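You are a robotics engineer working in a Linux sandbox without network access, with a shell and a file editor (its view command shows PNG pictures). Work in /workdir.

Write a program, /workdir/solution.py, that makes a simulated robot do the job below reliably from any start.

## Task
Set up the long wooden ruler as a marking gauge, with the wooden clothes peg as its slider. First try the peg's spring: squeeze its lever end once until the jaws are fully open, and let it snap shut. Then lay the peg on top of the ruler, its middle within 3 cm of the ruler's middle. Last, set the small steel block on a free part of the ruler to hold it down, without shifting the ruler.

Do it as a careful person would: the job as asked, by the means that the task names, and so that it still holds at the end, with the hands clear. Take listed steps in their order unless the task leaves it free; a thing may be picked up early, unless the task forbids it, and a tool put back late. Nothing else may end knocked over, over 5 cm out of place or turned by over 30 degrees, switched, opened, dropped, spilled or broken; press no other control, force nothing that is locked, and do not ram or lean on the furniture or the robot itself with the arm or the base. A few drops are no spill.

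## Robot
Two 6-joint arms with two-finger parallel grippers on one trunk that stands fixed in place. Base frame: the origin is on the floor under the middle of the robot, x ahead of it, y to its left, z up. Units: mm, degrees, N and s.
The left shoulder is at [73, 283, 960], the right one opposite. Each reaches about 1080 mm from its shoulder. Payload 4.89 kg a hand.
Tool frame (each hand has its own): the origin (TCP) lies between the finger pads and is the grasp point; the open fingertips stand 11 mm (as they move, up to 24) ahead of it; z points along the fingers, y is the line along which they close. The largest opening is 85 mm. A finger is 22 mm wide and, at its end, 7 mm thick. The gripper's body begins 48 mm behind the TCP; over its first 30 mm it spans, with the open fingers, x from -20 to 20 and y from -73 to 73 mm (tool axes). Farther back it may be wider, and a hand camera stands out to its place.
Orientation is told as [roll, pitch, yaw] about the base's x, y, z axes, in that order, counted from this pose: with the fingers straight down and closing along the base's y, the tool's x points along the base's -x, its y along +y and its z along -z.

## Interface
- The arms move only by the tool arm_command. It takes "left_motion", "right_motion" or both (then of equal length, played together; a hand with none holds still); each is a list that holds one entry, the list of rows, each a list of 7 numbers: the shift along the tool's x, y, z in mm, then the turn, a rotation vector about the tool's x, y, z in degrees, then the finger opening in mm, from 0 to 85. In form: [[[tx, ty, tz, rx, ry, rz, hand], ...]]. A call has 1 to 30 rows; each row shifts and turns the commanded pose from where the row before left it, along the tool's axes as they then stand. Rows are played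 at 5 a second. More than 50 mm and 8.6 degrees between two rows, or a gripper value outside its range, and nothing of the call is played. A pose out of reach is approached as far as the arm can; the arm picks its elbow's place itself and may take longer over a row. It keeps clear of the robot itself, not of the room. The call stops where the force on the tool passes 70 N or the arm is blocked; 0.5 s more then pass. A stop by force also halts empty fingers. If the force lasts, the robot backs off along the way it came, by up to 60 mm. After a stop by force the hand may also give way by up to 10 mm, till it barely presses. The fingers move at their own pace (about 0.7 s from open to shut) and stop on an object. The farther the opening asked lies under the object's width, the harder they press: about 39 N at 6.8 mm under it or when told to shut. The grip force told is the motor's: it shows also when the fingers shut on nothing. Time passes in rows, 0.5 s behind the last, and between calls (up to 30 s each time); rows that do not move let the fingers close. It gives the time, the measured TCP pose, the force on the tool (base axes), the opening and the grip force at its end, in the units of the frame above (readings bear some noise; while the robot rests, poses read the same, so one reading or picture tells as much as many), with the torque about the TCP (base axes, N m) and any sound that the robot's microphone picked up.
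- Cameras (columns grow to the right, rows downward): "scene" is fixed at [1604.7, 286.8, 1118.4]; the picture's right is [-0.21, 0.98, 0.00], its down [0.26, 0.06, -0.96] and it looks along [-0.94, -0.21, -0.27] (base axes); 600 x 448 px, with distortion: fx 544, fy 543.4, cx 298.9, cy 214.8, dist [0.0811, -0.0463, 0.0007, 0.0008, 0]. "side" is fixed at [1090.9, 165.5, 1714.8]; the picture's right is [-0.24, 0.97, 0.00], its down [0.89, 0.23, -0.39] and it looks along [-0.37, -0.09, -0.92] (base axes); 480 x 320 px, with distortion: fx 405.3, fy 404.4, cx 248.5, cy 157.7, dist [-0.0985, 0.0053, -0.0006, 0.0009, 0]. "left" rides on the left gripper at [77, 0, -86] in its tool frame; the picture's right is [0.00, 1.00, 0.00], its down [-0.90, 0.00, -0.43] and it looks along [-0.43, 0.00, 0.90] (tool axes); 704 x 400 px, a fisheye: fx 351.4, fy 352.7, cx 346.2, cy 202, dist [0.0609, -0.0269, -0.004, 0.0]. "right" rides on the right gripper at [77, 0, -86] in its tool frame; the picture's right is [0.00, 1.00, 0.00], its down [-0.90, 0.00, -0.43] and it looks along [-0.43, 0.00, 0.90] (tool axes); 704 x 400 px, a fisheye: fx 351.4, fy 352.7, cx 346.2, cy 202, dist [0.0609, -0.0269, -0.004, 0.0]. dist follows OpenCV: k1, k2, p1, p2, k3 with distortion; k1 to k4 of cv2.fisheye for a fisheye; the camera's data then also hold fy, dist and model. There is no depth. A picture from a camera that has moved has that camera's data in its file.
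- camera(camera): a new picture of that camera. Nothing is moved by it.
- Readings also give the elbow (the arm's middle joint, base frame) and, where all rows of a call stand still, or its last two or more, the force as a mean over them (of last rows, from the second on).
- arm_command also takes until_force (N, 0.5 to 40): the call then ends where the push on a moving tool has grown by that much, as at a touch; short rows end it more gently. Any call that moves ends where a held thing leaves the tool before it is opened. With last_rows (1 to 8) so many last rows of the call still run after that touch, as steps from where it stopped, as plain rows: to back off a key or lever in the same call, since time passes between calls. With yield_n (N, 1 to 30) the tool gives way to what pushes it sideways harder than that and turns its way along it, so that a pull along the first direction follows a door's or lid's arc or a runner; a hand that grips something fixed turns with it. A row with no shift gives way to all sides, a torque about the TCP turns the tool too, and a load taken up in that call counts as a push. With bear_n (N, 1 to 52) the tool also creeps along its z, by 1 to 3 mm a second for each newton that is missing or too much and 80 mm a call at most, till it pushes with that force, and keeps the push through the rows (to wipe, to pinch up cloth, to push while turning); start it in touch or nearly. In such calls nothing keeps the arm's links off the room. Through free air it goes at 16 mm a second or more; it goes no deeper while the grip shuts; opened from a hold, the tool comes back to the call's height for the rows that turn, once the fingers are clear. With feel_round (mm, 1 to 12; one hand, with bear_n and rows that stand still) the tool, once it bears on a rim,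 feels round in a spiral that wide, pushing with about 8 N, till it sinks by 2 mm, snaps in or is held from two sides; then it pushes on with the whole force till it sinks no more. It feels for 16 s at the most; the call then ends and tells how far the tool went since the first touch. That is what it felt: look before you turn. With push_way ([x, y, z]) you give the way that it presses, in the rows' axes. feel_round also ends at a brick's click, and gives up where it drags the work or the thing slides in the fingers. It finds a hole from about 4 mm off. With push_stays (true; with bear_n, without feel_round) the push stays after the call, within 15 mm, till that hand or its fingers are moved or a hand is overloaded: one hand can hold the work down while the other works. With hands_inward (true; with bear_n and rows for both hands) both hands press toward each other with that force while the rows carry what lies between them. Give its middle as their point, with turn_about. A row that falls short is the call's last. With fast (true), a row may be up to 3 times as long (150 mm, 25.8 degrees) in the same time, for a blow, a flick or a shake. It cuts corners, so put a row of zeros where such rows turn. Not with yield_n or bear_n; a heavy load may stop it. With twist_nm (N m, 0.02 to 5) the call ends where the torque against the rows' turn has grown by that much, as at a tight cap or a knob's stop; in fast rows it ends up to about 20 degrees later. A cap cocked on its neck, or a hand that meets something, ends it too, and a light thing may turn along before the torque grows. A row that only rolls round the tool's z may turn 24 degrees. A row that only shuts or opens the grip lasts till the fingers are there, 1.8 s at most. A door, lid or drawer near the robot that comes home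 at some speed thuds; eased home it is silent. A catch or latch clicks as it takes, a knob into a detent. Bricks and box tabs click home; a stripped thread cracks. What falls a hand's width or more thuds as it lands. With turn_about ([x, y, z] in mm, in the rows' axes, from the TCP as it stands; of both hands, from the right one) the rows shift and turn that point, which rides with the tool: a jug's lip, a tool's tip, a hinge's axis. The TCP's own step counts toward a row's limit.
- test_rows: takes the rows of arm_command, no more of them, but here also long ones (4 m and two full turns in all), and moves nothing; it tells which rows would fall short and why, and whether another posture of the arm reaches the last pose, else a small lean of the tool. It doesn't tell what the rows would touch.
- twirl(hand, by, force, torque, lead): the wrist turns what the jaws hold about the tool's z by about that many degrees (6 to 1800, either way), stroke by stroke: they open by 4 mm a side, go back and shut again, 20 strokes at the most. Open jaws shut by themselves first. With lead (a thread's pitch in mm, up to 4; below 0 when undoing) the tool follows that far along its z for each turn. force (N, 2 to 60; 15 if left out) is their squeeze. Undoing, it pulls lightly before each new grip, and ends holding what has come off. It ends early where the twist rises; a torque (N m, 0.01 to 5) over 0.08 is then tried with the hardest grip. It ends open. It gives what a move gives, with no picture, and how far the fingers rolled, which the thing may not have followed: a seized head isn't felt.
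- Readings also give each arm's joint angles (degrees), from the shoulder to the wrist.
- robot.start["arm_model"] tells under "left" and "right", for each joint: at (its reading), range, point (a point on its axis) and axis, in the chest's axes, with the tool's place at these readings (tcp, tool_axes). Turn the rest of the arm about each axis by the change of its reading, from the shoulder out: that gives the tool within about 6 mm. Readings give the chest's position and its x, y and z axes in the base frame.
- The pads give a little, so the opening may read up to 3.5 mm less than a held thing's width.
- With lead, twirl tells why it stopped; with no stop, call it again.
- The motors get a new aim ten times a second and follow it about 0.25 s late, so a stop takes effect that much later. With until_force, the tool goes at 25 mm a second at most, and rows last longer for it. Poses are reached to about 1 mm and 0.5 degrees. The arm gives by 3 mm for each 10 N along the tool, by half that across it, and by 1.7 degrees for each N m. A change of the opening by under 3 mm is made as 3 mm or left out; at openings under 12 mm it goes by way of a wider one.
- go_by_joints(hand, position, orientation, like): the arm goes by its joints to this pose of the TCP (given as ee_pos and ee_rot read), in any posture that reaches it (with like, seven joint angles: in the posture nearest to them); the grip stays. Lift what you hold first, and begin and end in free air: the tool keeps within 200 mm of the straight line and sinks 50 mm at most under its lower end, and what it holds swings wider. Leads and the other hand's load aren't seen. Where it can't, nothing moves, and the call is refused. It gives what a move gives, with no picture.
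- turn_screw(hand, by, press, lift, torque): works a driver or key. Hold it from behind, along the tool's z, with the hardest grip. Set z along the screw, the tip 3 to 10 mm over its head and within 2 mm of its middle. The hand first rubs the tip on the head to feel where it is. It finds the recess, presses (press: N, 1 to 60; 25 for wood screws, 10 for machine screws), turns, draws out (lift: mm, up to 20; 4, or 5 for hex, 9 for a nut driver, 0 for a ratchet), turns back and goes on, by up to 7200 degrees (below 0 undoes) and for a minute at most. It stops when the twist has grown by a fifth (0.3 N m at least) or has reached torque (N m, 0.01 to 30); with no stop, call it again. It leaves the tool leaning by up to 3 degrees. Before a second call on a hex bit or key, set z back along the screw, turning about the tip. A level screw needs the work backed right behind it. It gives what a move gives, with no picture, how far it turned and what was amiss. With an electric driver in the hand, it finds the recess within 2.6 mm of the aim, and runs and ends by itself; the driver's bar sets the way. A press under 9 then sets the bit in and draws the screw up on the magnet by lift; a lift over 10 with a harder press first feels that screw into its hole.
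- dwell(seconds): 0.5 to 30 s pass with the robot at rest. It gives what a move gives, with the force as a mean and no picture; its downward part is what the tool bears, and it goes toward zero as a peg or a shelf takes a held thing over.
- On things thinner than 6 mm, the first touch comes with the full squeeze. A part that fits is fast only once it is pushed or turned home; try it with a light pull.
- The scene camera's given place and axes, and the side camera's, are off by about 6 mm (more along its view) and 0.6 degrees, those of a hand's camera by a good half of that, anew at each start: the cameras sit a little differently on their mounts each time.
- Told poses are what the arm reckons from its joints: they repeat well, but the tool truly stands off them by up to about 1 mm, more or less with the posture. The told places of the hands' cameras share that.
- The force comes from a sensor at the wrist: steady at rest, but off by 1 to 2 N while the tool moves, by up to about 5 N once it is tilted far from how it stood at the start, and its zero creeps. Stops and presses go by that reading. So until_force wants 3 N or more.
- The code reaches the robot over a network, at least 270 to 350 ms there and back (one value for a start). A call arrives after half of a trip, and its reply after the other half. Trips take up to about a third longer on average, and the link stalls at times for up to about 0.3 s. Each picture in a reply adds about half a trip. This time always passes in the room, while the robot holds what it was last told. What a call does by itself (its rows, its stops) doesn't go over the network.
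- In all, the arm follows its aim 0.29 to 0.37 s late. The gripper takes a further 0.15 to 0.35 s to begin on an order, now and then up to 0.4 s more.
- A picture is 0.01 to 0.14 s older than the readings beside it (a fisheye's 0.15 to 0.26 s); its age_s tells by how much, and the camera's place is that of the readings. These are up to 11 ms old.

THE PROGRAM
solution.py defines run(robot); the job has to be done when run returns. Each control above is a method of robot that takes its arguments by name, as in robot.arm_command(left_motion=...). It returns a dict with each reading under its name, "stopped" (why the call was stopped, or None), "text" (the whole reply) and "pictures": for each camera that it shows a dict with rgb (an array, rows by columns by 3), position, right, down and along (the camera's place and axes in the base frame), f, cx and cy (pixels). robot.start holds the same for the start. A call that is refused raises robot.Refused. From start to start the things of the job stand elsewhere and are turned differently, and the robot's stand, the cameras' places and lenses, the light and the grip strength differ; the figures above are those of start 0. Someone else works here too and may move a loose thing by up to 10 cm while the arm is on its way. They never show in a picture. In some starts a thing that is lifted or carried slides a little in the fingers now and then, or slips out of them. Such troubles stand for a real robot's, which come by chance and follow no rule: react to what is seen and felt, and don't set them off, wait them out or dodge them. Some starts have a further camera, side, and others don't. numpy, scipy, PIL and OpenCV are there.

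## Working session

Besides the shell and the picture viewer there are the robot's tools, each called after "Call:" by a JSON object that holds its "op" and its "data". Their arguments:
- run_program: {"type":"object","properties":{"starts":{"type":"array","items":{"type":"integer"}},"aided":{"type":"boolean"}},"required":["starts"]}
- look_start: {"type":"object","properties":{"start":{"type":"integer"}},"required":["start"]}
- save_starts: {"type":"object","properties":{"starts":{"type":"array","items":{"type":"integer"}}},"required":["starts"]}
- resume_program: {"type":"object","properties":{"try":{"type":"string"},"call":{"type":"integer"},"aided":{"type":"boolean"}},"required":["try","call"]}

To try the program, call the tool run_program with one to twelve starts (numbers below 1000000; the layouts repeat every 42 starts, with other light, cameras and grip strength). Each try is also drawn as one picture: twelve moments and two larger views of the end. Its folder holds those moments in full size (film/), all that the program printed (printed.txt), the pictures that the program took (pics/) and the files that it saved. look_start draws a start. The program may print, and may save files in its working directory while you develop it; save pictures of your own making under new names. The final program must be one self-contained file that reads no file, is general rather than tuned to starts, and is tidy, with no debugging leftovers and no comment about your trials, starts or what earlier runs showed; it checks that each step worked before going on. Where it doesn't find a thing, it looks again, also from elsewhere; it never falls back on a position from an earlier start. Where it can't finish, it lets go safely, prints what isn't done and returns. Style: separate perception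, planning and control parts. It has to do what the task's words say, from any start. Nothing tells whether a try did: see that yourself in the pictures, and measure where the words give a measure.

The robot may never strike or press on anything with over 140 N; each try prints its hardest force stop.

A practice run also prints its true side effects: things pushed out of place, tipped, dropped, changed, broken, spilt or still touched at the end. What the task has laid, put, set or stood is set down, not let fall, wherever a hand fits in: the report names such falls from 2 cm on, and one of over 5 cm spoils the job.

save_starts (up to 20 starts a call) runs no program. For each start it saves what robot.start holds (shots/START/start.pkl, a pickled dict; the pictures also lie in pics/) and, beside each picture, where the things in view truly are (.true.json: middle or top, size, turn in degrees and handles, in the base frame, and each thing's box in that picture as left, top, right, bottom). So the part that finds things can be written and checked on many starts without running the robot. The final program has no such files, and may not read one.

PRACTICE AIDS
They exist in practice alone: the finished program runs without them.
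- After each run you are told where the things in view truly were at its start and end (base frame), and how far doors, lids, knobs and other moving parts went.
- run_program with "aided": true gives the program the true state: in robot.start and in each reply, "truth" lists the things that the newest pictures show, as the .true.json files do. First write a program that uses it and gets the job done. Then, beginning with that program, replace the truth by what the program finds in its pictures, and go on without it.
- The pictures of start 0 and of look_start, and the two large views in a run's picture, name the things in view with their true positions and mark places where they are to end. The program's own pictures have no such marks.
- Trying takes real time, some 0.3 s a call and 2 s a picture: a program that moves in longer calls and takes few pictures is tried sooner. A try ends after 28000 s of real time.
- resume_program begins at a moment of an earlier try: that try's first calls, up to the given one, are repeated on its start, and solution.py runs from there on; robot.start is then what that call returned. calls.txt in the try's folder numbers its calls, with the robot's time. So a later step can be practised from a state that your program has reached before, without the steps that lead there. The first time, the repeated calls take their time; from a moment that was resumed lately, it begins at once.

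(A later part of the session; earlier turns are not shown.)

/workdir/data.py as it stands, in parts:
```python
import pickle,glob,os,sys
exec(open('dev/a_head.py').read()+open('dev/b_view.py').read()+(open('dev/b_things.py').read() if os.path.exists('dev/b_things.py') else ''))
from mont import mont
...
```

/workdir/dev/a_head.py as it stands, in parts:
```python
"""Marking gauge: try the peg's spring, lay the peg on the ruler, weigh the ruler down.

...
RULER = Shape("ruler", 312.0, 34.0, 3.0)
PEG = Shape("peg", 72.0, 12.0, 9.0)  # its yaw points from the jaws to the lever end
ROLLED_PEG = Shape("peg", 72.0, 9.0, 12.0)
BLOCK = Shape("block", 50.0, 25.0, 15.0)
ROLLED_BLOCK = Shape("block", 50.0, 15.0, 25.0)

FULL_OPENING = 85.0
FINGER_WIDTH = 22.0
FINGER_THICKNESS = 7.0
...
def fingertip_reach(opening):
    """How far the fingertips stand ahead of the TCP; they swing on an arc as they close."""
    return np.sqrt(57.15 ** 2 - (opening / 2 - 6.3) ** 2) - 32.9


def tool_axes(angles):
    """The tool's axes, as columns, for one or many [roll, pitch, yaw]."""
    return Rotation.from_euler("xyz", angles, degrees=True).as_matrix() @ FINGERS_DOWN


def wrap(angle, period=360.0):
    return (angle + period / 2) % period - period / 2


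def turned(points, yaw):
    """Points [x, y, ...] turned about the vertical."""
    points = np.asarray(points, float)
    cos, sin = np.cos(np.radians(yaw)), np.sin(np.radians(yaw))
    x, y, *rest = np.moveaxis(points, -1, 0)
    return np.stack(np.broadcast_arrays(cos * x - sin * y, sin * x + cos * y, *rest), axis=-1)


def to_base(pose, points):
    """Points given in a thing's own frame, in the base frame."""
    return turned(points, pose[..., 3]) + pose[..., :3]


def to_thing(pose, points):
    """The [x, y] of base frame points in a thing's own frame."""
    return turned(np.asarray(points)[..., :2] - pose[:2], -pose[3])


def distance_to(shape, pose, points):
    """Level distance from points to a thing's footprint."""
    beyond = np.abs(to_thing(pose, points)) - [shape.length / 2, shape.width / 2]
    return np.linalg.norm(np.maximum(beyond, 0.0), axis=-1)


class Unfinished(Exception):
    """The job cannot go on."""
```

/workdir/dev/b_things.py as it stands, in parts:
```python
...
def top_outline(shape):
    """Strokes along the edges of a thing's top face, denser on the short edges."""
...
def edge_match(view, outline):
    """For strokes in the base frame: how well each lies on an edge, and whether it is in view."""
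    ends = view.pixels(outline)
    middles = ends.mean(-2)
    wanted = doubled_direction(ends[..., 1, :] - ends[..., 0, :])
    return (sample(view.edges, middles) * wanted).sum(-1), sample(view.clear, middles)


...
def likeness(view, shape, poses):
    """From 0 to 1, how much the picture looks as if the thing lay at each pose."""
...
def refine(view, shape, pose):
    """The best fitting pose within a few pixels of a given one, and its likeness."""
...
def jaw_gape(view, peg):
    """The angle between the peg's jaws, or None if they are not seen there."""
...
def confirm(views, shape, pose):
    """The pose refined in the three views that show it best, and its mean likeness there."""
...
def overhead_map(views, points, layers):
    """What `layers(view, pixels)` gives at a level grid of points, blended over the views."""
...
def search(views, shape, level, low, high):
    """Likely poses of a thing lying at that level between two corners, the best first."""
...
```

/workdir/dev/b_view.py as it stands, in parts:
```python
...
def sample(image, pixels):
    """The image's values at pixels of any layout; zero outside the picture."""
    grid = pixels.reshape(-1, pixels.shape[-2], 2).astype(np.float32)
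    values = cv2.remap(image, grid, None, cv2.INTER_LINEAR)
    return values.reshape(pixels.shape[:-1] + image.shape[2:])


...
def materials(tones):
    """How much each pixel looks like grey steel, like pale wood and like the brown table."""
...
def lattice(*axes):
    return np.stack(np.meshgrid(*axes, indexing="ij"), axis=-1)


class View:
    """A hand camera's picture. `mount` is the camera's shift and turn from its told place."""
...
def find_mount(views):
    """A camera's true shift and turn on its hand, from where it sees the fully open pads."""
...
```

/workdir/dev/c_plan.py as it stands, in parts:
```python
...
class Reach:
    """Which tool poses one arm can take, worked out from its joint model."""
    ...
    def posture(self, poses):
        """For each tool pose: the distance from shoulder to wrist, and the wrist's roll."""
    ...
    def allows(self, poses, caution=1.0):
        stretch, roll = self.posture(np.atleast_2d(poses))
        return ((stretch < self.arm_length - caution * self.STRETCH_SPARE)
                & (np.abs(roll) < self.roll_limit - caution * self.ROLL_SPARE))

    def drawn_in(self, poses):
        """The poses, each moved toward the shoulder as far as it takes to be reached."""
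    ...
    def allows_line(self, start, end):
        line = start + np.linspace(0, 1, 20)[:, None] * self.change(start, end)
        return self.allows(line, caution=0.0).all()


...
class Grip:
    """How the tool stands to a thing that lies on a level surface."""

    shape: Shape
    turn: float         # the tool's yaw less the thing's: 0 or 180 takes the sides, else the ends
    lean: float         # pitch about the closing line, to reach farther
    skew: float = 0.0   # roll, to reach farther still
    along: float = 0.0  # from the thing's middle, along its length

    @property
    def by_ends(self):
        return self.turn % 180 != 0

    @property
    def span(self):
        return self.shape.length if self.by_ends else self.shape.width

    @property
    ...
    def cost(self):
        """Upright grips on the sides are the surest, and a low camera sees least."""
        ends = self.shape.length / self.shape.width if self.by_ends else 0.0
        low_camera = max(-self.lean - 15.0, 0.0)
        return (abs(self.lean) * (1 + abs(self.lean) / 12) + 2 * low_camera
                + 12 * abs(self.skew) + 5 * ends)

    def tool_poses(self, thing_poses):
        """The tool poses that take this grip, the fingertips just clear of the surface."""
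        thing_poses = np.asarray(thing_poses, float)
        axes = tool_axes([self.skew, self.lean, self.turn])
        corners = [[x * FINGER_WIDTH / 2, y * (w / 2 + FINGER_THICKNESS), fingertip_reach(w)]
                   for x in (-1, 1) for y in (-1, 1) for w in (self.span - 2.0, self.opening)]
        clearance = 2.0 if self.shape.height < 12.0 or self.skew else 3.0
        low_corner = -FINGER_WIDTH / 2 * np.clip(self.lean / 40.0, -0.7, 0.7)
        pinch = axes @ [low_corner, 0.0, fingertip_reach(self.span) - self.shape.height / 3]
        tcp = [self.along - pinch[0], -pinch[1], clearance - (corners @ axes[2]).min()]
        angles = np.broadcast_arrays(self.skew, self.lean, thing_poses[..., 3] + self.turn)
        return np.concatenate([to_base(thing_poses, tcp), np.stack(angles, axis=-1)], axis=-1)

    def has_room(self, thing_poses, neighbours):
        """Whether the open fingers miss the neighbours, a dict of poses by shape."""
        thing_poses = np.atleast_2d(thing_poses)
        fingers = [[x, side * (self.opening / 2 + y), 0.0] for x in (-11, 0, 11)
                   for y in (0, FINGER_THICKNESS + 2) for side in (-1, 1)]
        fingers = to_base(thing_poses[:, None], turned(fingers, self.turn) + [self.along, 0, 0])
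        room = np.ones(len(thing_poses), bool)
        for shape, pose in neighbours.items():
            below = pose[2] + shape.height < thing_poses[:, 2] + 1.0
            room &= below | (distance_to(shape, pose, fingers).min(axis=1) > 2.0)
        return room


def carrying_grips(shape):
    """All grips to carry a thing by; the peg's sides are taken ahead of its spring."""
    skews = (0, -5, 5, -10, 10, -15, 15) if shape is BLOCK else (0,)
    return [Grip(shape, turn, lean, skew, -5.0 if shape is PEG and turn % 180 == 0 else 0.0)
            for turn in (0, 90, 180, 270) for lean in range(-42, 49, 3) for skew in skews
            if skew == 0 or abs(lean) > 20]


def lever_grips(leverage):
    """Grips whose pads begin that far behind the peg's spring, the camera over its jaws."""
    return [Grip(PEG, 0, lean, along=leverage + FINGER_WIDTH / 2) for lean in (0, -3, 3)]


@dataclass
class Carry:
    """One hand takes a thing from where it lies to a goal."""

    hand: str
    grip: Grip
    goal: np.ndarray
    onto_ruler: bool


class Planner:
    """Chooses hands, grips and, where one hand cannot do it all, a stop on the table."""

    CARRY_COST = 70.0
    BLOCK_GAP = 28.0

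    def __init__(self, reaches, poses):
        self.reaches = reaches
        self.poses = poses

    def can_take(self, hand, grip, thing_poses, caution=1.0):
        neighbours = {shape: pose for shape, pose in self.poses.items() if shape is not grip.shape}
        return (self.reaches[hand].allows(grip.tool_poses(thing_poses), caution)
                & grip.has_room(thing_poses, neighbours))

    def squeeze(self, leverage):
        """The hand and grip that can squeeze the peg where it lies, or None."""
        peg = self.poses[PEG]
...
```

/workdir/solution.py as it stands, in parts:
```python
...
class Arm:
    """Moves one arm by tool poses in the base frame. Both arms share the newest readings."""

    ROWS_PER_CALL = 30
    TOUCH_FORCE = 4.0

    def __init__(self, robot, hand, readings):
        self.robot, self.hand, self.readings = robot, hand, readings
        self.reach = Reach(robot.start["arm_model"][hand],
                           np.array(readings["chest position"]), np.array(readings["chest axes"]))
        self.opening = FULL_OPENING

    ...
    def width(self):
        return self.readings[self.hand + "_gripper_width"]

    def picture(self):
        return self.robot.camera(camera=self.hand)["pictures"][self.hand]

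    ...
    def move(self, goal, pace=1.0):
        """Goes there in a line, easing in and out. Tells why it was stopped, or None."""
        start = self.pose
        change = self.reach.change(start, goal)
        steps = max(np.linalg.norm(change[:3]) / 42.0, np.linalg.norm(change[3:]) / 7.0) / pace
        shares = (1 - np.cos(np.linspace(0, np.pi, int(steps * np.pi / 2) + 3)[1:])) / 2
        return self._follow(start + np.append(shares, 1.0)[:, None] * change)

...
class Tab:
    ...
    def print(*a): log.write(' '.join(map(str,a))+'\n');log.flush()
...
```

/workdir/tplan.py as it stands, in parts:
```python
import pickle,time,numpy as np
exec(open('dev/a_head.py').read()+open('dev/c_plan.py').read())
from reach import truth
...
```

View /workdir/v/a.png

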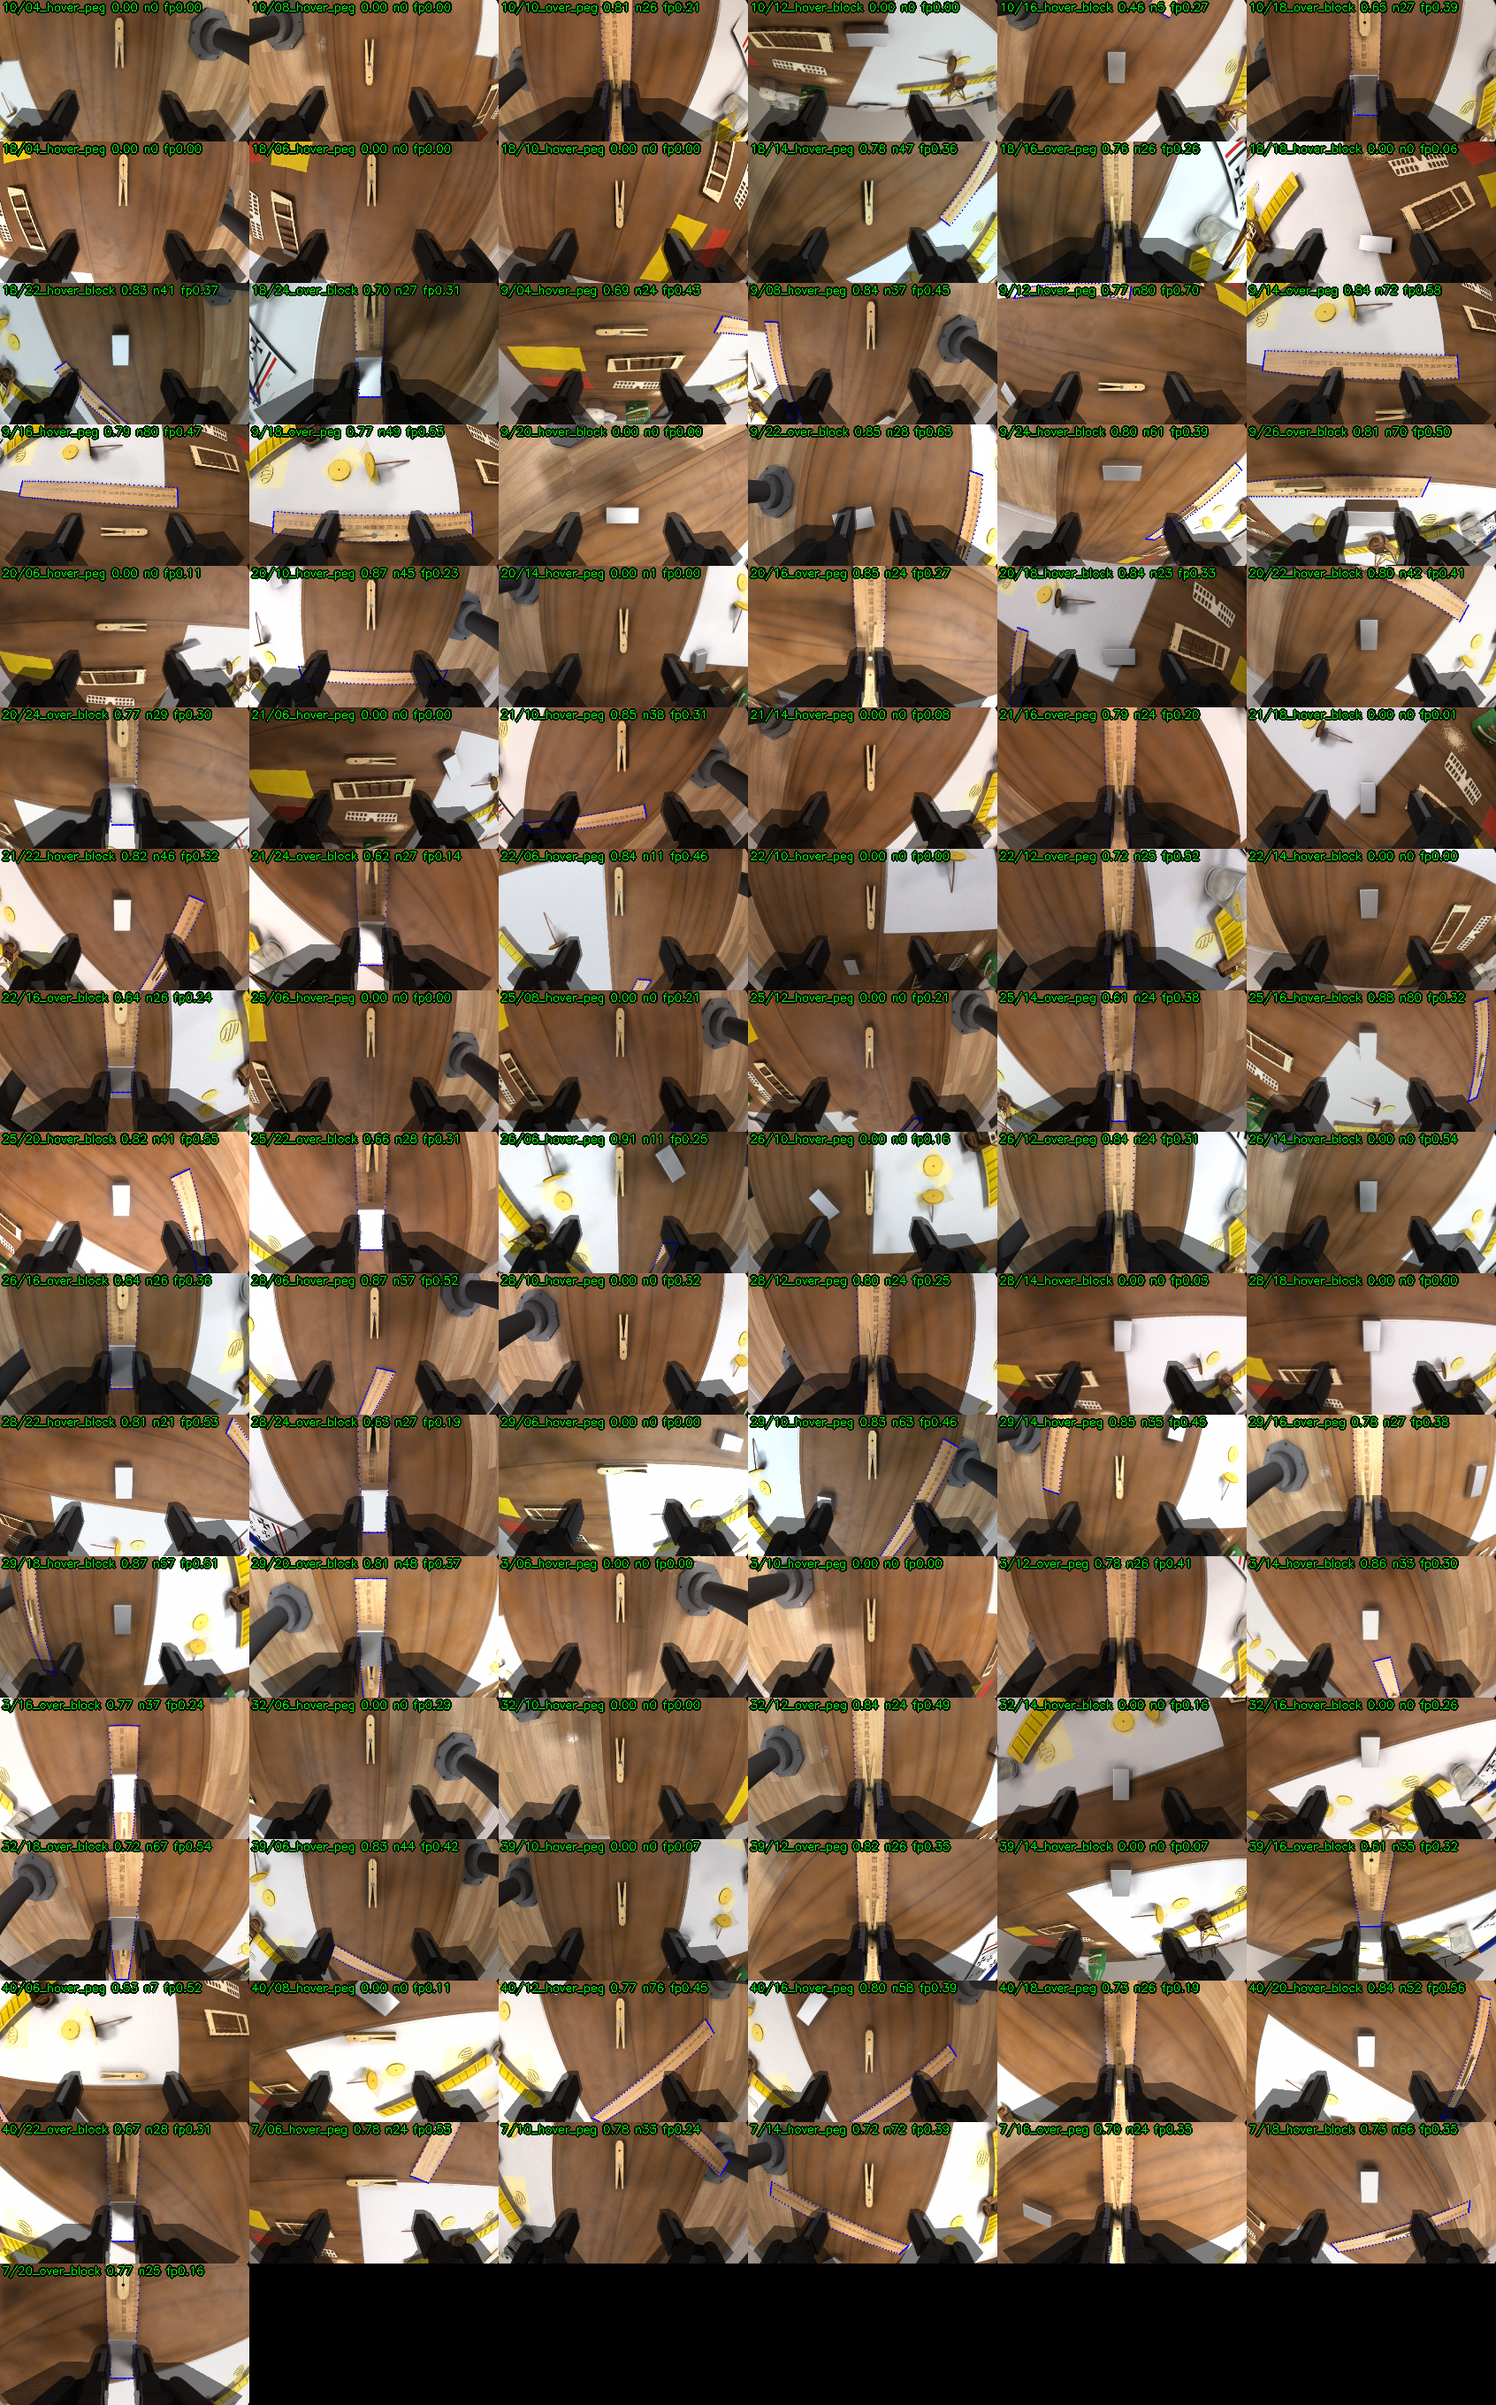

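```bash
cd /workdir && export OMP_NUM_THREADS=1 && cat > dev/b_table.py <<'E'


def agreement(views, points):
    """From -1 to 1 over a level grid of points: whether the views show the same pattern there."""
    total = squares = count = 0.0
    for view in views:
        pixels = view.pixels(points)
        brightness = sample(view.tones[..., 0], pixels)
        pattern = cv2.GaussianBlur(brightness, (0, 0), 1) - cv2.GaussianBlur(brightness, (0, 0), 3)
        seen = cv2.erode(sample(view.clear, pixels), np.ones((9, 9))) > 0.5
        pattern = np.tanh(pattern / 0.01) * seen
        total, squares, count = total + pattern, squares + pattern ** 2, count + seen
    return (total ** 2 - squares) / np.maximum(count * (count - 1), 1)


class Table:
    """The work surface as the views show it: its height, its near edge and its bare spots."""

    GRAIN = 4.0

    def __init__(self, views):
        xs, ys = (np.arange(low, high, self.GRAIN) for low, high in zip(*WORK_AREA))
        grid = lattice(xs, ys, [0.0])[:, :, 0]
        ahead = np.abs(ys) < 320.0

        def best_level(levels):
            return max(levels, key=lambda level: agreement(views, grid + [0, 0, level]).mean())

        self.height = best_level(best_level(np.arange(600.0, 900.0, 8.0)) + np.arange(-6.0, 6.5))
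        top = grid + [0, 0, self.height]
        rows = agreement(views, top)[:, ahead].mean(axis=1)
        self.near_edge = xs[np.argmin(np.cumsum(np.minimum(rows / np.median(rows), 1.0) - 0.55))]

        brown = overhead_map(views, top, lambda view, pixels:
                             sample(view.materials["table"], pixels)[..., None])
        bare = (brown[..., 0] > 0.5) & (top[..., 0] > self.near_edge)
        room = ndimage.distance_transform_edt(np.pad(bare, 1))[1:-1, 1:-1] * self.GRAIN
        self.spots = top[:, ahead, :2][::5, ::5].reshape(-1, 2)
        self.room = room[:, ahead][::5, ::5].ravel()


@dataclass
class Thing:
    shape: Shape
    pose: np.ndarray
    seen: bool = False    # whether the last look for it showed it at this pose
    fallen: bool = False  # whether it has slipped out, so that it may lie on another face


class Scene:
    """Where the table and the three things were last seen."""

    SURE, FAIR, TRACE = 0.52, 0.45, 0.28  # grades of likeness
    NEARBY = 140.0

    def __init__(self, views):
        self.table = Table(views)
        self.table_felt = False
        middle = [*WORK_AREA.mean(axis=0), self.table.height, 0.0]
        self.things = [Thing(shape, np.array(middle)) for shape in (RULER, PEG, BLOCK)]
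        self.ruler, self.peg, self.block = self.things
        for thing in self.things:
            self.find(views, thing, thing.pose, np.inf)

    def find(self, views, thing, place, within):
        """Searches round a place. True if the thing is there; else its pose may be a guess."""
        shapes = FACES[thing.shape.name] if thing.fallen else [thing.shape]
        pose, score, shape = max(((*self._best_fit(views, shape, place, within), shape)
                                  for shape in shapes), key=lambda fit: fit[1])
        thing.seen = score >= self.SURE
        if thing.seen or within == np.inf:
            thing.shape, thing.pose = shape, pose
        return thing.seen

    def follow(self, view, thing, least=FAIR):
        """Brings the thing's pose up to date. True if it lies where it was thought to."""
        pose, score = refine(view, thing.shape, thing.pose)
        other_pose, other_score = self._best_fit([view], thing.shape, thing.pose, self.NEARBY)
        if other_score > max(score + 0.1, self.SURE):
            pose, score = other_pose, other_score
        thing.seen = score >= least
        if score < self.FAIR:
            return thing.seen
        shift, turn = displacement(thing.shape, thing.pose, pose)
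        thing.pose = pose
        return shift < 7.0 and turn < 4.0

    def shows_ruler(self, view):
        """Whether the ruler's long edges are in place, as far as a close view shows them."""
        ruler = self.ruler.pose
        poses = ruler + np.array([[*turned([0.0, across, 0.0], ruler[3]), turn]
                                  for across in np.linspace(-4.0, 4.0, 21)
                                  for turn in np.linspace(-1.5, 1.5, 11)])
        outline = top_outline(RULER)
        long_edges = outline[outline[:, 0, 1] == outline[:, 1, 1]]
        match, seen = edge_match(view, to_base(poses[:, None, None], long_edges))
        return ((match * seen).sum(-1) / np.maximum(seen.sum(-1), 10.0)).max() >= self.FAIR

    def note_touch(self, height):
        """Corrects the table's height by that of a surface which the fingertips have felt."""
        correction = height - self.table.height
        if correction < 0.0 or not self.table_felt:
            self.table.height, self.table_felt = height, True
            for thing in self.things:
                thing.pose[2] += correction

    def is_seated(self, thing):
        """Whether the peg or the block is seen to lie on the ruler as the job asks."""
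        along, across = np.abs(to_thing(self.ruler.pose, thing.pose))
        if not (thing.seen and self.ruler.seen and across < RULER.width / 4):
            return False
        if thing is self.peg:
            return along < 20.0
        outline = to_base(thing.pose, top_outline(thing.shape)[:, 0])
        return (along < (RULER.length - BLOCK.length) / 2
                and distance_to(self.peg.shape, self.peg.pose, outline).min() > 4.0)

    def _best_fit(self, views, shape, place, within):
        low = np.maximum(WORK_AREA[0], [self.table.near_edge - 40.0, -np.inf])
        middle = np.clip(place[:2], low, WORK_AREA[1])
        corners = np.clip([middle - within, middle + within], low, WORK_AREA[1])
        pose, score = search(views, shape, self.table.height, *corners)[0]
        if shape is not RULER and distance_to(RULER, self.ruler.pose, pose) == 0.0:
            return confirm(views, shape, pose + [0, 0, RULER.height, 0])
        return pose, score
E
python3 - <<'E'
s=open('dev/a_head.py').read()
s=s.replace('''FULL_OPENING = 85.0
''','''FACES = {"peg": (PEG, ROLLED_PEG), "block": (BLOCK, ROLLED_BLOCK)}

WORK_AREA = np.array([[560.0, -600.0], [1180.0, 700.0]])  # two corners of what the arms cover
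FULL_OPENING = 85.0
''').replace('''25.0)

FACES''','''25.0)
FACES''')
s=s.replace('''class Unfinished(Exception):
    """The job cannot go on."""
''','''def displacement(shape, before, after):
    """How far a thing has shifted and turned between two poses."""
    turn = wrap(after[3] - before[3], 360.0 if shape is PEG else 180.0)
    return np.linalg.norm(after[:2] - before[:2]), abs(turn)
''')
open('dev/a_head.py','w').write(s)

s=open('dev/c_plan.py').read()
s=s.replace('''    along: float = 0.0  # from the thing's middle, along its length
''','''    along: float = 0.0  # from the thing's middle, along its length
    rise: float = 0.0   # extra height, for fingers that have to close above the ruler
''').replace("+ 12 * abs(self.skew) + 5 * ends)","+ 12 * abs(self.skew) + 5 * ends + 60 * self.rise)")
s=s.replace("clearance = 2.0 if self.shape.height < 12.0 or self.skew else 3.0","clearance = self.rise + (2.0 if self.shape.height <= 12.0 or self.skew else 3.0)")
s=s.replace('''miss the neighbours, a dict of poses by shape."""''','''miss the neighbouring things."""''')
s=s.replace('''        for shape, pose in neighbours.items():
            below = pose[2] + shape.height < thing_poses[:, 2] + 1.0
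            room &= below | (distance_to(shape, pose, fingers).min(axis=1) > 2.0)
''','''        for other in neighbours:
            below = other.pose[2] + other.shape.height < thing_poses[:, 2] + self.rise + 1.0
            room &= below | (distance_to(other.shape, other.pose, fingers).min(axis=1) > 2.0)
''')
s=s.replace('''        fingers = [[x, side * (self.opening / 2 + y), 0.0] for x in (-11, 0, 11)
                   for y in (0, FINGER_THICKNESS + 2) for side in (-1, 1)]
''','''        fingers = [[x * FINGER_WIDTH / 2, side * y, 0.0] for x in (-1, 0, 1) for side in (-1, 1)
                   for y in (self.span / 2, self.opening / 2 + FINGER_THICKNESS + 2)]
''')
s=s[:s.index('def carrying_grips')]+'''def carrying_grips(shape):
    """All grips to carry a thing by, the best first. The peg is taken ahead of its spring."""
    skews = (0, -5, 5, -10, 10, -15, 15) if shape is BLOCK else (0,)
    grips = [Grip(shape, turn, lean, skew, -5.0 if shape is PEG and turn % 180 == 0 else 0.0, rise)
             for turn in (0, 90, 180, 270) for lean in range(-42, 49, 3) for skew in skews
             for rise in (0.0, RULER.height) if skew == 0 or abs(lean) > 20]
    return sorted(grips, key=lambda grip: grip.cost)


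def lever_grips(leverage):
    """Grips whose pads begin that far behind the peg's spring, the camera over its jaws."""
    return [Grip(PEG, 0, lean, along=leverage + FINGER_WIDTH / 2) for lean in (0, -3, 3)]


def survey_poses(side):
    """Three lookouts for the hand on the left (1) or right (-1); the last faces the robot."""
    return np.array([[710 + 20 * side, 330 * side, 1060, 0, 0, 0],
                     [820 + 20 * side, 100 * side, 1060, 0, 8, 0],
                     [920, 150 * side, 990, 0, 25, 140 * side]], float)


def rest_pose(side):
    return np.array([560, 480 * side, 1000, 0, 0, 0], float)


@dataclass
class Carry:
    """One hand takes a thing from where it lies to a goal, its underside at `height`."""

    hand: str
    grip: Grip
    goal: np.ndarray
    height: float
    onto_ruler: bool


class Planner:
    """Chooses hands, grips and, where one hand cannot do it all, a stop on the table."""

    CARRY_COST = 70.0
    CARRY_CLEARANCE = 15.0
    BLOCK_GAP = 28.0
    VIEWING_DISTANCE = 150.0

    def __init__(self, reaches, scene):
        self.reaches = reaches
        self.scene = scene

    def vantage(self, place, heading):
        """A hand and a tool pose that points at the place, facing along or against a heading."""
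        for tilt in (0, 15, 30, 45):
            for hand in self._nearest_hands(place):
                reach = self.reaches[hand]
                hinge = np.cross(place[:3] - reach.shoulder, [0, 0, 1])
                lean = Rotation.from_rotvec(tilt * hinge / np.linalg.norm(hinge), degrees=True)
                turns = Rotation.from_euler("z", [[heading], [heading + 180]], degrees=True)
                angles = (lean * turns).as_euler("xyz", degrees=True)
                tcp = place[:3] - self.VIEWING_DISTANCE * tool_axes(angles)[:, :, 2]
                poses = np.hstack([tcp, angles])
                pose = poses[np.abs(reach.posture(poses)[1]).argmin()]
                if reach.allows(pose)[0]:
                    return hand, pose
        return hand, reach.drawn_in(pose)[0]

    def search_places(self, thing):
        """Where to look for a thing: at its last place, then all over the table, nearest first."""
        table = self.scene.table
        places = [np.array([table.near_edge + x, y, table.height])
                  for x in (90, 280) for y in (-400, -130, 130, 400)]
        return [thing.pose[:3], *sorted(places, key=lambda p: np.linalg.norm(p - thing.pose[:3]))]

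    def squeeze(self, leverage):
        """The hand and grip that can squeeze the peg where it lies, or None."""
        peg = self.scene.peg
        return next(((hand, grip) for grip in lever_grips(leverage)
                     for hand in self._nearest_hands(peg.pose)
                     if peg.shape is PEG and self._can_take(hand, grip, peg.pose)[0]), None)

    def carry(self, thing, leverage=None):
        """The next carry on the thing's way to the ruler, or None if there is no way.

        With a leverage, the carry has to end on the table, where the peg can be squeezed.
        """
        seats, seat_costs = self._seats(thing)
        stops, stop_costs = self._stops(thing)
        stop_costs += self.CARRY_COST + self._onward_costs(thing.shape, stops, seats, seat_costs)
        if leverage:
            upright = lever_grips(leverage)[0]
            workable = [self._can_take(hand, upright, stops, caution=3.0) for hand in self.reaches]
            stop_costs[~np.any(workable, axis=0)] = np.inf
            seat_costs = seat_costs + np.inf
        goals = np.concatenate([seats, stops])
        goal_costs = np.concatenate([seat_costs, stop_costs])

        best, best_cost = None, np.inf
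        for grip in carrying_grips(thing.shape):
            for hand, reach in self.reaches.items():
                if (grip.cost + goal_costs.min() >= best_cost
                        or not self._can_take(hand, grip, thing.pose)[0]):
                    continue
                start, ends = grip.tool_poses(thing.pose), grip.tool_poses(goals)
                roll, end_rolls = reach.posture(start[None])[1], reach.posture(ends)[1]
                costs = grip.cost + goal_costs + 0.03 * abs(roll) + 0.05 * abs(end_rolls - roll)
                costs[~self._can_take(hand, grip, goals)] = np.inf
                for index in np.argsort(costs)[:20]:
                    if costs[index] < best_cost and reach.allows_line(start, ends[index]):
                        height = self._carrying_height(thing, goals[index])
                        best = Carry(hand, grip, goals[index], height, index < len(seats))
                        best_cost = costs[index]
        return best

    def _nearest_hands(self, place):
        return sorted(self.reaches,
                      key=lambda hand: np.linalg.norm(self.reaches[hand].shoulder - place[:3]))

    def _neighbours(self, shape):
        return [other for other in self.scene.things if other.shape.name != shape.name]

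    def _can_take(self, hand, grip, thing_poses, caution=1.0):
        return (self.reaches[hand].allows(grip.tool_poses(thing_poses), caution)
                & grip.has_room(thing_poses, self._neighbours(grip.shape)))

    def _carrying_height(self, thing, goal):
        """Just clear of what lies along the way, so that nothing can fall far."""
        way = np.linspace(thing.pose, goal, 40)
        tops = [other.pose[2] + other.shape.height for other in self._neighbours(thing.shape)
                if other.shape is RULER or distance_to(other.shape, other.pose, way).min() < 48.0]
        return max(tops) + self.CARRY_CLEARANCE

    def _seats(self, thing):
        """Poses on the ruler where the thing may end, with a cost for each."""
        ruler = self.scene.ruler.pose
        places = [0.0]
        if thing is self.scene.block:
            peg = to_thing(ruler, self.scene.peg.pose)[0]
            apart = (PEG.length + BLOCK.length) / 2 + self.BLOCK_GAP
            places = [peg - apart, peg + apart]
        seats, costs = [], []
        for place in places:
            point = to_base(ruler, [place, 0.0, RULER.height])
            overhang = max(self.scene.table.near_edge + 60.0 - point[0], 0.0)
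            cost = 4 * overhang + 0.05 * np.linalg.norm(point - thing.pose[:3])
            for turn in range(0, 360, 30):
                seats.append([*point, ruler[3] + turn])
                costs.append(cost + (120.0 if turn % 180 else 0.0))
        return np.array(seats), np.array(costs)

    def _stops(self, thing):
        """Free poses on the table, the roomier and nearer the way the cheaper."""
        table = self.scene.table
        room = np.min([table.room, *(distance_to(other.shape, other.pose, table.spots)
                                     for other in self._neighbours(thing.shape))], axis=0)
        roomy = room > thing.shape.length / 2 + 8.0
        spots, room = table.spots[roomy], room[roomy]
        way = sum(np.linalg.norm(spots - end.pose[:2], axis=1) for end in (thing, self.scene.ruler))
        costs = 0.02 * way + 1.5 * np.maximum(80.0 - room, 0.0)
        yaws = range(0, 360, 20)
        stops = np.array([[*spot, table.height, yaw] for spot in spots for yaw in yaws])
        return stops.reshape(-1, 4), np.repeat(costs, len(yaws))

    def _onward_costs(self, shape, stops, seats, seat_costs):
        """For each stop, what the cheapest carry from there onto the ruler costs."""
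        costs = np.full(len(stops), np.inf)
        plain_grips = [grip for grip in carrying_grips(shape) if not (grip.skew or grip.rise)]
        for hand in self.reaches:
            for grip in plain_grips:
                seated = self._can_take(hand, grip, seats)
                cost = grip.cost + seat_costs[seated].min(initial=np.inf)
                dearer = np.flatnonzero(costs > cost)
                if len(dearer):
                    costs[dearer[self._can_take(hand, grip, stops[dearer], caution=2.5)]] = cost
        return costs
'''
open('dev/c_plan.py','w').write(s)
E
cat > dev/d_arm.py <<'E'


# ======================================================================================
# Control
# ======================================================================================

class Setback(Exception):
    """A move did not work out, but can be tried again after a new look."""


class Unfinished(Exception):
    """The job cannot go on."""


def raised(pose, height):
    return pose + [0, 0, height, 0, 0, 0]


class Arm:
    """Moves one arm by tool poses in the base frame. Both arms share the newest readings."""

    ROWS_PER_CALL = 30
    TOUCH_FORCE = 4.0

    def __init__(self, robot, hand, readings):
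        self.robot, self.hand, self.readings = robot, hand, readings
        self.reach = Reach(robot.start["arm_model"][hand],
                           np.array(readings["chest position"]), np.array(readings["chest axes"]))
        self.side = np.sign(self.reach.shoulder[1])
        self.opening = FULL_OPENING
        self.mount = np.zeros(6)

    @property
    def pose(self):
        return np.array([*self.readings[self.hand + "_ee_pos"],
                         *self.readings[self.hand + "_ee_rot"]])

    @property
    def width(self):
        return self.readings[self.hand + "_gripper_width"]

    @property
    def holds_something(self):
        return self.width > self.opening + 3.0

    @property
    def fingertip_height(self):
        return self.pose[2] + (fingertip_corners(self.width) @ tool_axes(self.pose[3:])[2]).min()

    def look(self):
        picture = self.robot.camera(camera=self.hand)["pictures"][self.hand]
        return View(picture, self.pose, self.width, self.mount)

    def set_fingers(self, opening):
        self.opening = float(np.clip(opening, 0.0, FULL_OPENING))
        self._send([[0.0] * 6 + [self.opening]] * 2)

    def move(self, goal, pace=1.0):
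        """Goes there in a line, easing in and out."""
        start = self.pose
        change = self.reach.change(start, goal)
        steps = max(np.linalg.norm(change[:3]) / 42.0, np.linalg.norm(change[3:]) / 7.0) / pace
        shares = (1 - np.cos(np.linspace(0, np.pi, int(steps * np.pi / 2) + 3)[1:])) / 2
        stopped = self._follow(start + np.append(shares, 1.0)[:, None] * change)
        if stopped:
            raise Setback(f"the {self.hand} arm was stopped: {stopped}")

    def move_exactly(self, goal, pace=1.0):
        goal = self.reach.drawn_in(goal)[0]
        for _ in range(2):
            if self._miss(goal) > 0.7:
                self.move(goal, pace)
        if self._miss(goal) > 4.0:
            raise Setback(f"the {self.hand} arm fell short of its goal")

    def feel_toward(self, goal):
        """Creeps toward the goal. True if it was stopped on the way, as by a touch."""
        start = self.pose
        change = self.reach.change(start, goal)
        shares = np.linspace(0, 1, int(np.linalg.norm(change[:3]) / 2.0) + 2)[1:]
        return bool(self._follow(start + shares[:, None] * change, until_force=self.TOUCH_FORCE))

    def _miss(self, goal):
        return max(np.abs(goal - self.pose)[:5].max(), abs(wrap(goal[5] - self.pose[5])))

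    def _follow(self, poses, **options):
        poses = np.vstack([self.pose, self.reach.drawn_in(poses)])
        axes = tool_axes(poses[:, 3:])
        rows = []
        for shift, before, after in zip(np.diff(poses[:, :3], axis=0), axes, axes[1:]):
            turn = Rotation.from_matrix(before.T @ after).as_rotvec(degrees=True)
            parts = int(max(np.linalg.norm(shift) / 49.0, np.linalg.norm(turn) / 8.5)) + 1
            for part in range(parts):
                now = before @ Rotation.from_rotvec(turn * part / parts, degrees=True).as_matrix()
                rows.append([*(shift @ now / parts), *(turn / parts), self.opening])
        for first in range(0, len(rows), self.ROWS_PER_CALL):
            stopped = self._send(rows[first:first + self.ROWS_PER_CALL], **options)
            if stopped:
                return stopped
        return None

    def _send(self, rows, **options):
        motion = {self.hand + "_motion": [np.array(rows, float).tolist()]}
        self.readings.update(self.robot.arm_command(**motion, **options))
        return self.readings["stopped"]
E
cat > dev/e_job.py <<'E'


class Job:
    """Makes one move at a time, and decides on the next from what it then sees."""

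    MOST_MOVES = 24
    HOVER = 70.0

    def __init__(self, robot):
        readings = dict(robot.start)
        self.arms = {hand: Arm(robot, hand, readings) for hand in ("left", "right")}
        self.arm = self.arms["right"]
        self.scene = self.planner = None
        self.leverage = 27.0
        self.spring_tried = False
        self.doubted_ruler = None

    def work(self):
        self.survey()
        for _ in range(self.MOST_MOVES):
            try:
                self.take_stock()
                if not self.undone():
                    return
                self.next_move()
            except Setback as setback:
                print(f"Looking again, as {setback}.")
            self.clear_hand()
        raise Unfinished("too many setbacks")

    def undone(self):
        scene = self.scene
        steps = {"try the peg's spring": self.spring_tried,
                 "lay the peg on the ruler's middle": scene and scene.is_seated(scene.peg),
                 "set the block on the ruler": scene and scene.is_seated(scene.block)}
        return [step for step, done in steps.items() if not done]

    def next_move(self):
        scene = self.scene
        if self.spring_tried:
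            self.carry(scene.block if scene.is_seated(scene.peg) else scene.peg)
        elif squeeze := self.planner.squeeze(self.leverage):
            self.try_spring(*squeeze)
        else:
            self.carry(scene.peg, self.leverage)

    # ---- looking ---------------------------------------------------------------------

    def survey(self):
        """Looks over the table with both hands, and finds out how their cameras sit."""
        views = []
        for hand in self.arms:
            arm, told = self.take_turn(hand), []
            for pose in survey_poses(arm.side):
                arm.move(pose)
                told.append(arm.look())
            arm.mount = find_mount(told)
            views += [View(view.picture, view.tool_pose, view.opening, arm.mount) for view in told]
        self.scene = Scene(views)
        self.planner = Planner({hand: arm.reach for hand, arm in self.arms.items()}, self.scene)

    def take_stock(self):
        """Checks the ruler and what should lie on it, then looks for whatever is missing."""
        scene, ruler = self.scene, self.scene.ruler
        if self.spring_tried:
            laid = [thing for thing in scene.things if distance_to(RULER, ruler.pose, thing.pose) == 0]
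            view = self.look_at(ruler.pose, ruler.pose[3] + 90.0)
            for thing in laid:
                scene.follow(view, thing)
        for thing in scene.things:
            if thing.fallen or not thing.seen:
                self.look_for(thing)

    def look_at(self, place, heading):
        hand, pose = self.planner.vantage(place, heading)
        arm = self.take_turn(hand)
        arm.move(pose)
        return arm.look()

    def look_for(self, thing):
        for place in self.planner.search_places(thing):
            views = [self.look_at(place, thing.pose[3] + turn) for turn in (135.0, 45.0)]
            if self.scene.find(views, thing, place, within=220.0):
                thing.fallen = False
                return
        raise Unfinished(f"the {thing.shape.name} is nowhere to be seen")

    # ---- handling --------------------------------------------------------------------

    def try_spring(self, hand, grip):
        """Squeezes the lever end where the peg lies, and lets go of it at once."""
        arm, peg = self.take_turn(hand), self.scene.peg
        self.reach_for(peg, grip)
        arm.set_fingers(0.0)
        squeezed = arm.look()
        arm.set_fingers(grip.opening)
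        released = arm.look()

        gape = jaw_gape(squeezed, peg.pose)
        if gape is None and squeezed.opening > 2.0:
            gape = np.degrees((PEG.width - squeezed.opening) / self.leverage)
        self.scene.follow(released, peg)
        if gape is None or gape < PEG_FULL_GAPE - 2.0:
            self.leverage = min(self.leverage + 2.0, 31.0)
            raise Setback("the peg's jaws did not open fully")
        if (jaw_gape(released, peg.pose) or 0.0) > PEG_FULL_GAPE / 2:
            raise Unfinished("the peg's jaws did not snap shut")
        self.spring_tried = True

    def carry(self, thing, leverage=None):
        """Takes the thing onto the ruler, or to a stop on the table on its way there."""
        plan = self.planner.carry(thing, leverage)
        if plan is None:
            raise Unfinished(f"no hand can take the {thing.shape.name} where it has to go")
        arm, grip = self.take_turn(plan.hand), plan.grip
        self.reach_for(thing, grip)
        arm.set_fingers(grip.span - 12.0)
        thing.seen = False
        if abs(arm.width - grip.span) > 4.5:
            raise Setback(f"the fingers missed the {thing.shape.name}")

        above_start, above_goal = (raised(grip.tool_poses(pose), plan.height - pose[2])
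                                   for pose in (thing.pose, plan.goal))
        try:
            arm.move(above_start, pace=0.5)
            arm.move_exactly(above_goal, pace=0.6)
            if plan.onto_ruler and not self.ruler_is_below():
                arm.move_exactly(above_start, pace=0.6)
                raise Setback("the ruler is not where it was")
            self.lower_load()
        finally:
            thing.pose = grip.thing_pose(arm.pose, plan.goal[2])
            thing.fallen = not arm.holds_something
        self.let_go()
        self.clear_hand()
        self.scene.follow(arm.look(), thing)

    def ruler_is_below(self):
        """A doubt counts only once for a pose at which the ruler was then seen again."""
        ruler, doubted = self.scene.ruler.pose, self.doubted_ruler
        if self.scene.shows_ruler(self.arm.look()):
            return True
        self.doubted_ruler = ruler.copy()
        return doubted is not None and displacement(RULER, doubted, ruler)[0] < 4.0

    def reach_for(self, thing, grip):
        """Brings the open fingers down round the thing, watching it all the way."""
        arm = self.arm

        def check():
            if not self.scene.follow(arm.look(), thing, least=Scene.TRACE):
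                raise Setback(f"the {thing.shape.name} is not where it was")
            return grip.tool_poses(thing.pose)

        arm.move(raised(grip.tool_poses(thing.pose), self.HOVER))
        goal = check()
        arm.opening = grip.opening
        arm.move_exactly(raised(goal, max(thing.shape.height, BLOCK.height) + 5.0))
        goal = check()
        touched = arm.feel_toward(raised(goal, -18.0))
        surface = arm.fingertip_height
        if not touched or abs(surface - thing.pose[2]) > 7.0:
            thing.seen = False
            raise Setback(f"the fingers did not find the surface under the {thing.shape.name}")
        self.scene.note_touch(surface)
        excess = max(surface - thing.pose[2] - grip.rise, 0.0)
        arm.move_exactly(raised(grip.tool_poses(thing.pose), excess))
        arm.move_exactly(raised(check(), excess))

    def lower_load(self):
        """Lowers what the hand holds till it rests on something."""
        arm = self.arm
        arm.feel_toward(raised(arm.pose, self.scene.table.height - arm.fingertip_height - 6.0))

    def let_go(self):
        self.arm.set_fingers(self.arm.width + 18.0)

    def clear_hand(self):
        """Sets down whatever the working hand holds, and lifts the hand clear."""
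        arm = self.arm
        if arm.holds_something:
            self.lower_load()
            self.let_go()
        if self.scene and arm.fingertip_height < self.scene.table.height + self.HOVER - 10.0:
            arm.move(raised(arm.pose, 25.0), pace=0.5)
            arm.opening = FULL_OPENING
            arm.move(raised(arm.pose, self.HOVER - 20.0))

    def take_turn(self, hand):
        """Makes this hand the working one; the other goes out of its way."""
        if self.arm.hand != hand:
            self.arm.move(rest_pose(self.arm.side))
            self.arm = self.arms[hand]
        return self.arm

    def withdraw(self):
        self.clear_hand()
        self.arm.move(rest_pose(self.arm.side))


def run(robot):
    job = Job(robot)
    for stage in (job.work, job.withdraw):
        try:
            stage()
        except (Setback, Unfinished, robot.Refused) as trouble:
            print(f"Had to stop: {trouble}.")
    undone = job.undone()
    print(f"Not done: {'; '.join(undone)}." if undone else "The marking gauge is set up.")
E
python3 - <<'E'
s=open('/workdir/dev/a_head.py').read()
s=s.replace('''def tool_axes(''','''def fingertip_corners(opening):
    """The outer corners of both fingertips, in the tool frame."""
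    return np.array([[x * FINGER_WIDTH / 2, y * (opening / 2 + FINGER_THICKNESS),
                      fingertip_reach(opening)] for x in (-1, 1) for y in (-1, 1)])


def tool_axes(''').replace('''
WORK_AREA =''','''PEG_FULL_GAPE = 14.0

WORK_AREA =''')
open('/workdir/dev/a_head.py','w').write(s)
s=open('/workdir/dev/c_plan.py').read()
s=s.replace('''        corners = [[x * FINGER_WIDTH / 2, y * (w / 2 + FINGER_THICKNESS), fingertip_reach(w)]
                   for x in (-1, 1) for y in (-1, 1) for w in (self.span - 2.0, self.opening)]
''','''        corners = np.vstack([fingertip_corners(self.span - 2.0), fingertip_corners(self.opening)])
''').replace('''    def has_room(''','''    def thing_pose(self, tool_pose, level):
        """Where the held thing comes to lie if it goes straight down from a tool pose."""
        yaw = tool_pose[5] - self.turn
        return np.array([*(tool_pose - self.tool_poses([0, 0, 0, yaw]))[:2], level, yaw])

    def has_room(''')
open('/workdir/dev/c_plan.py','w').write(s)
E
cat > dev/z_log.py <<'E'


import pickle as _pk, time as _tm
_L = {'n': 0}
def _log(*a):
    with open('log.txt', 'a') as f: f.write(' '.join(str(np.round(x, 2).tolist()) if isinstance(x, (np.ndarray, float, np.floating)) else str(x) for x in a) + '\n')
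def _hook(owner, name, after):
    g = globals(); f = g[name] if owner is None else getattr(owner, name)
    def w(*a, **k):
        r = f(*a, **k); after(r, *a, **k); return r
    g.__setitem__(name, w) if owner is None else setattr(owner, name, w)
def _look(v, a):
    _pk.dump((v.picture, v.tool_pose, v.opening, a.mount), open('%02d.pkl' % _L['n'], 'wb')); _log('look', _L['n'], a.readings['time'], a.hand, a.pose, a.width); _L['n'] += 1
_hook(Arm, 'look', _look)
_hook(Arm, 'feel_toward', lambda r, a, g: _log('  feel', r, float(a.fingertip_height), a.width, a.readings[a.hand + '_contact_force']))
_hook(Arm, 'set_fingers', lambda r, a, o: _log('  fingers', float(o), a.width, a.readings[a.hand + '_grip_force']))
_hook(Table, '__init__', lambda r, t, v: _log('table', t.height, t.near_edge))
_hook(Scene, '_best_fit', lambda r, s, v, sh, p, w: len(v) > 1 and _log('  fit', sh.name, sh.height, r[0], r[1]))
_hook(Scene, 'follow', lambda r, s, v, t, **k: _log('  follow', t.shape.name, r, t.pose, float(likeness(v, t.shape, t.pose))))
_hook(Scene, 'shows_ruler', lambda r, *a: _log('  shows_ruler', r))
_hook(None, 'jaw_gape', lambda r, *a: _log('  gape', r))
_hook(None, 'find_mount', lambda r, *a: _log('  mount', r))
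_hook(Planner, 'carry', lambda r, *a: _log('CARRY', *((r.hand, r.grip.shape.name, r.grip.shape.height, list(vars(r.grip).values())[1:], r.goal, r.height, r.onto_ruler) if r else [None])))
_hook(Planner, 'squeeze', lambda r, *a: _log('SQUEEZE', r and (r[0], r[1].lean)))
E
cat > build.sh <<'E'
#!/bin/bash
cd /workdir
cat dev/a_head.py dev/b_view.py dev/b_things.py dev/b_table.py dev/c_plan.py dev/d_arm.py dev/e_job.py "$@" > solution.py
python3 -c "import solution"
E
chmod +x build.sh; ./build.sh dev/z_log.py; python3 -m pyflakes solution.py 2>&1 | head; python3 -V; wc solution.py
```

```text
python3.13: No module named pyflakes
Python 3.13.15
 1129  5885 52115 solution.py
```

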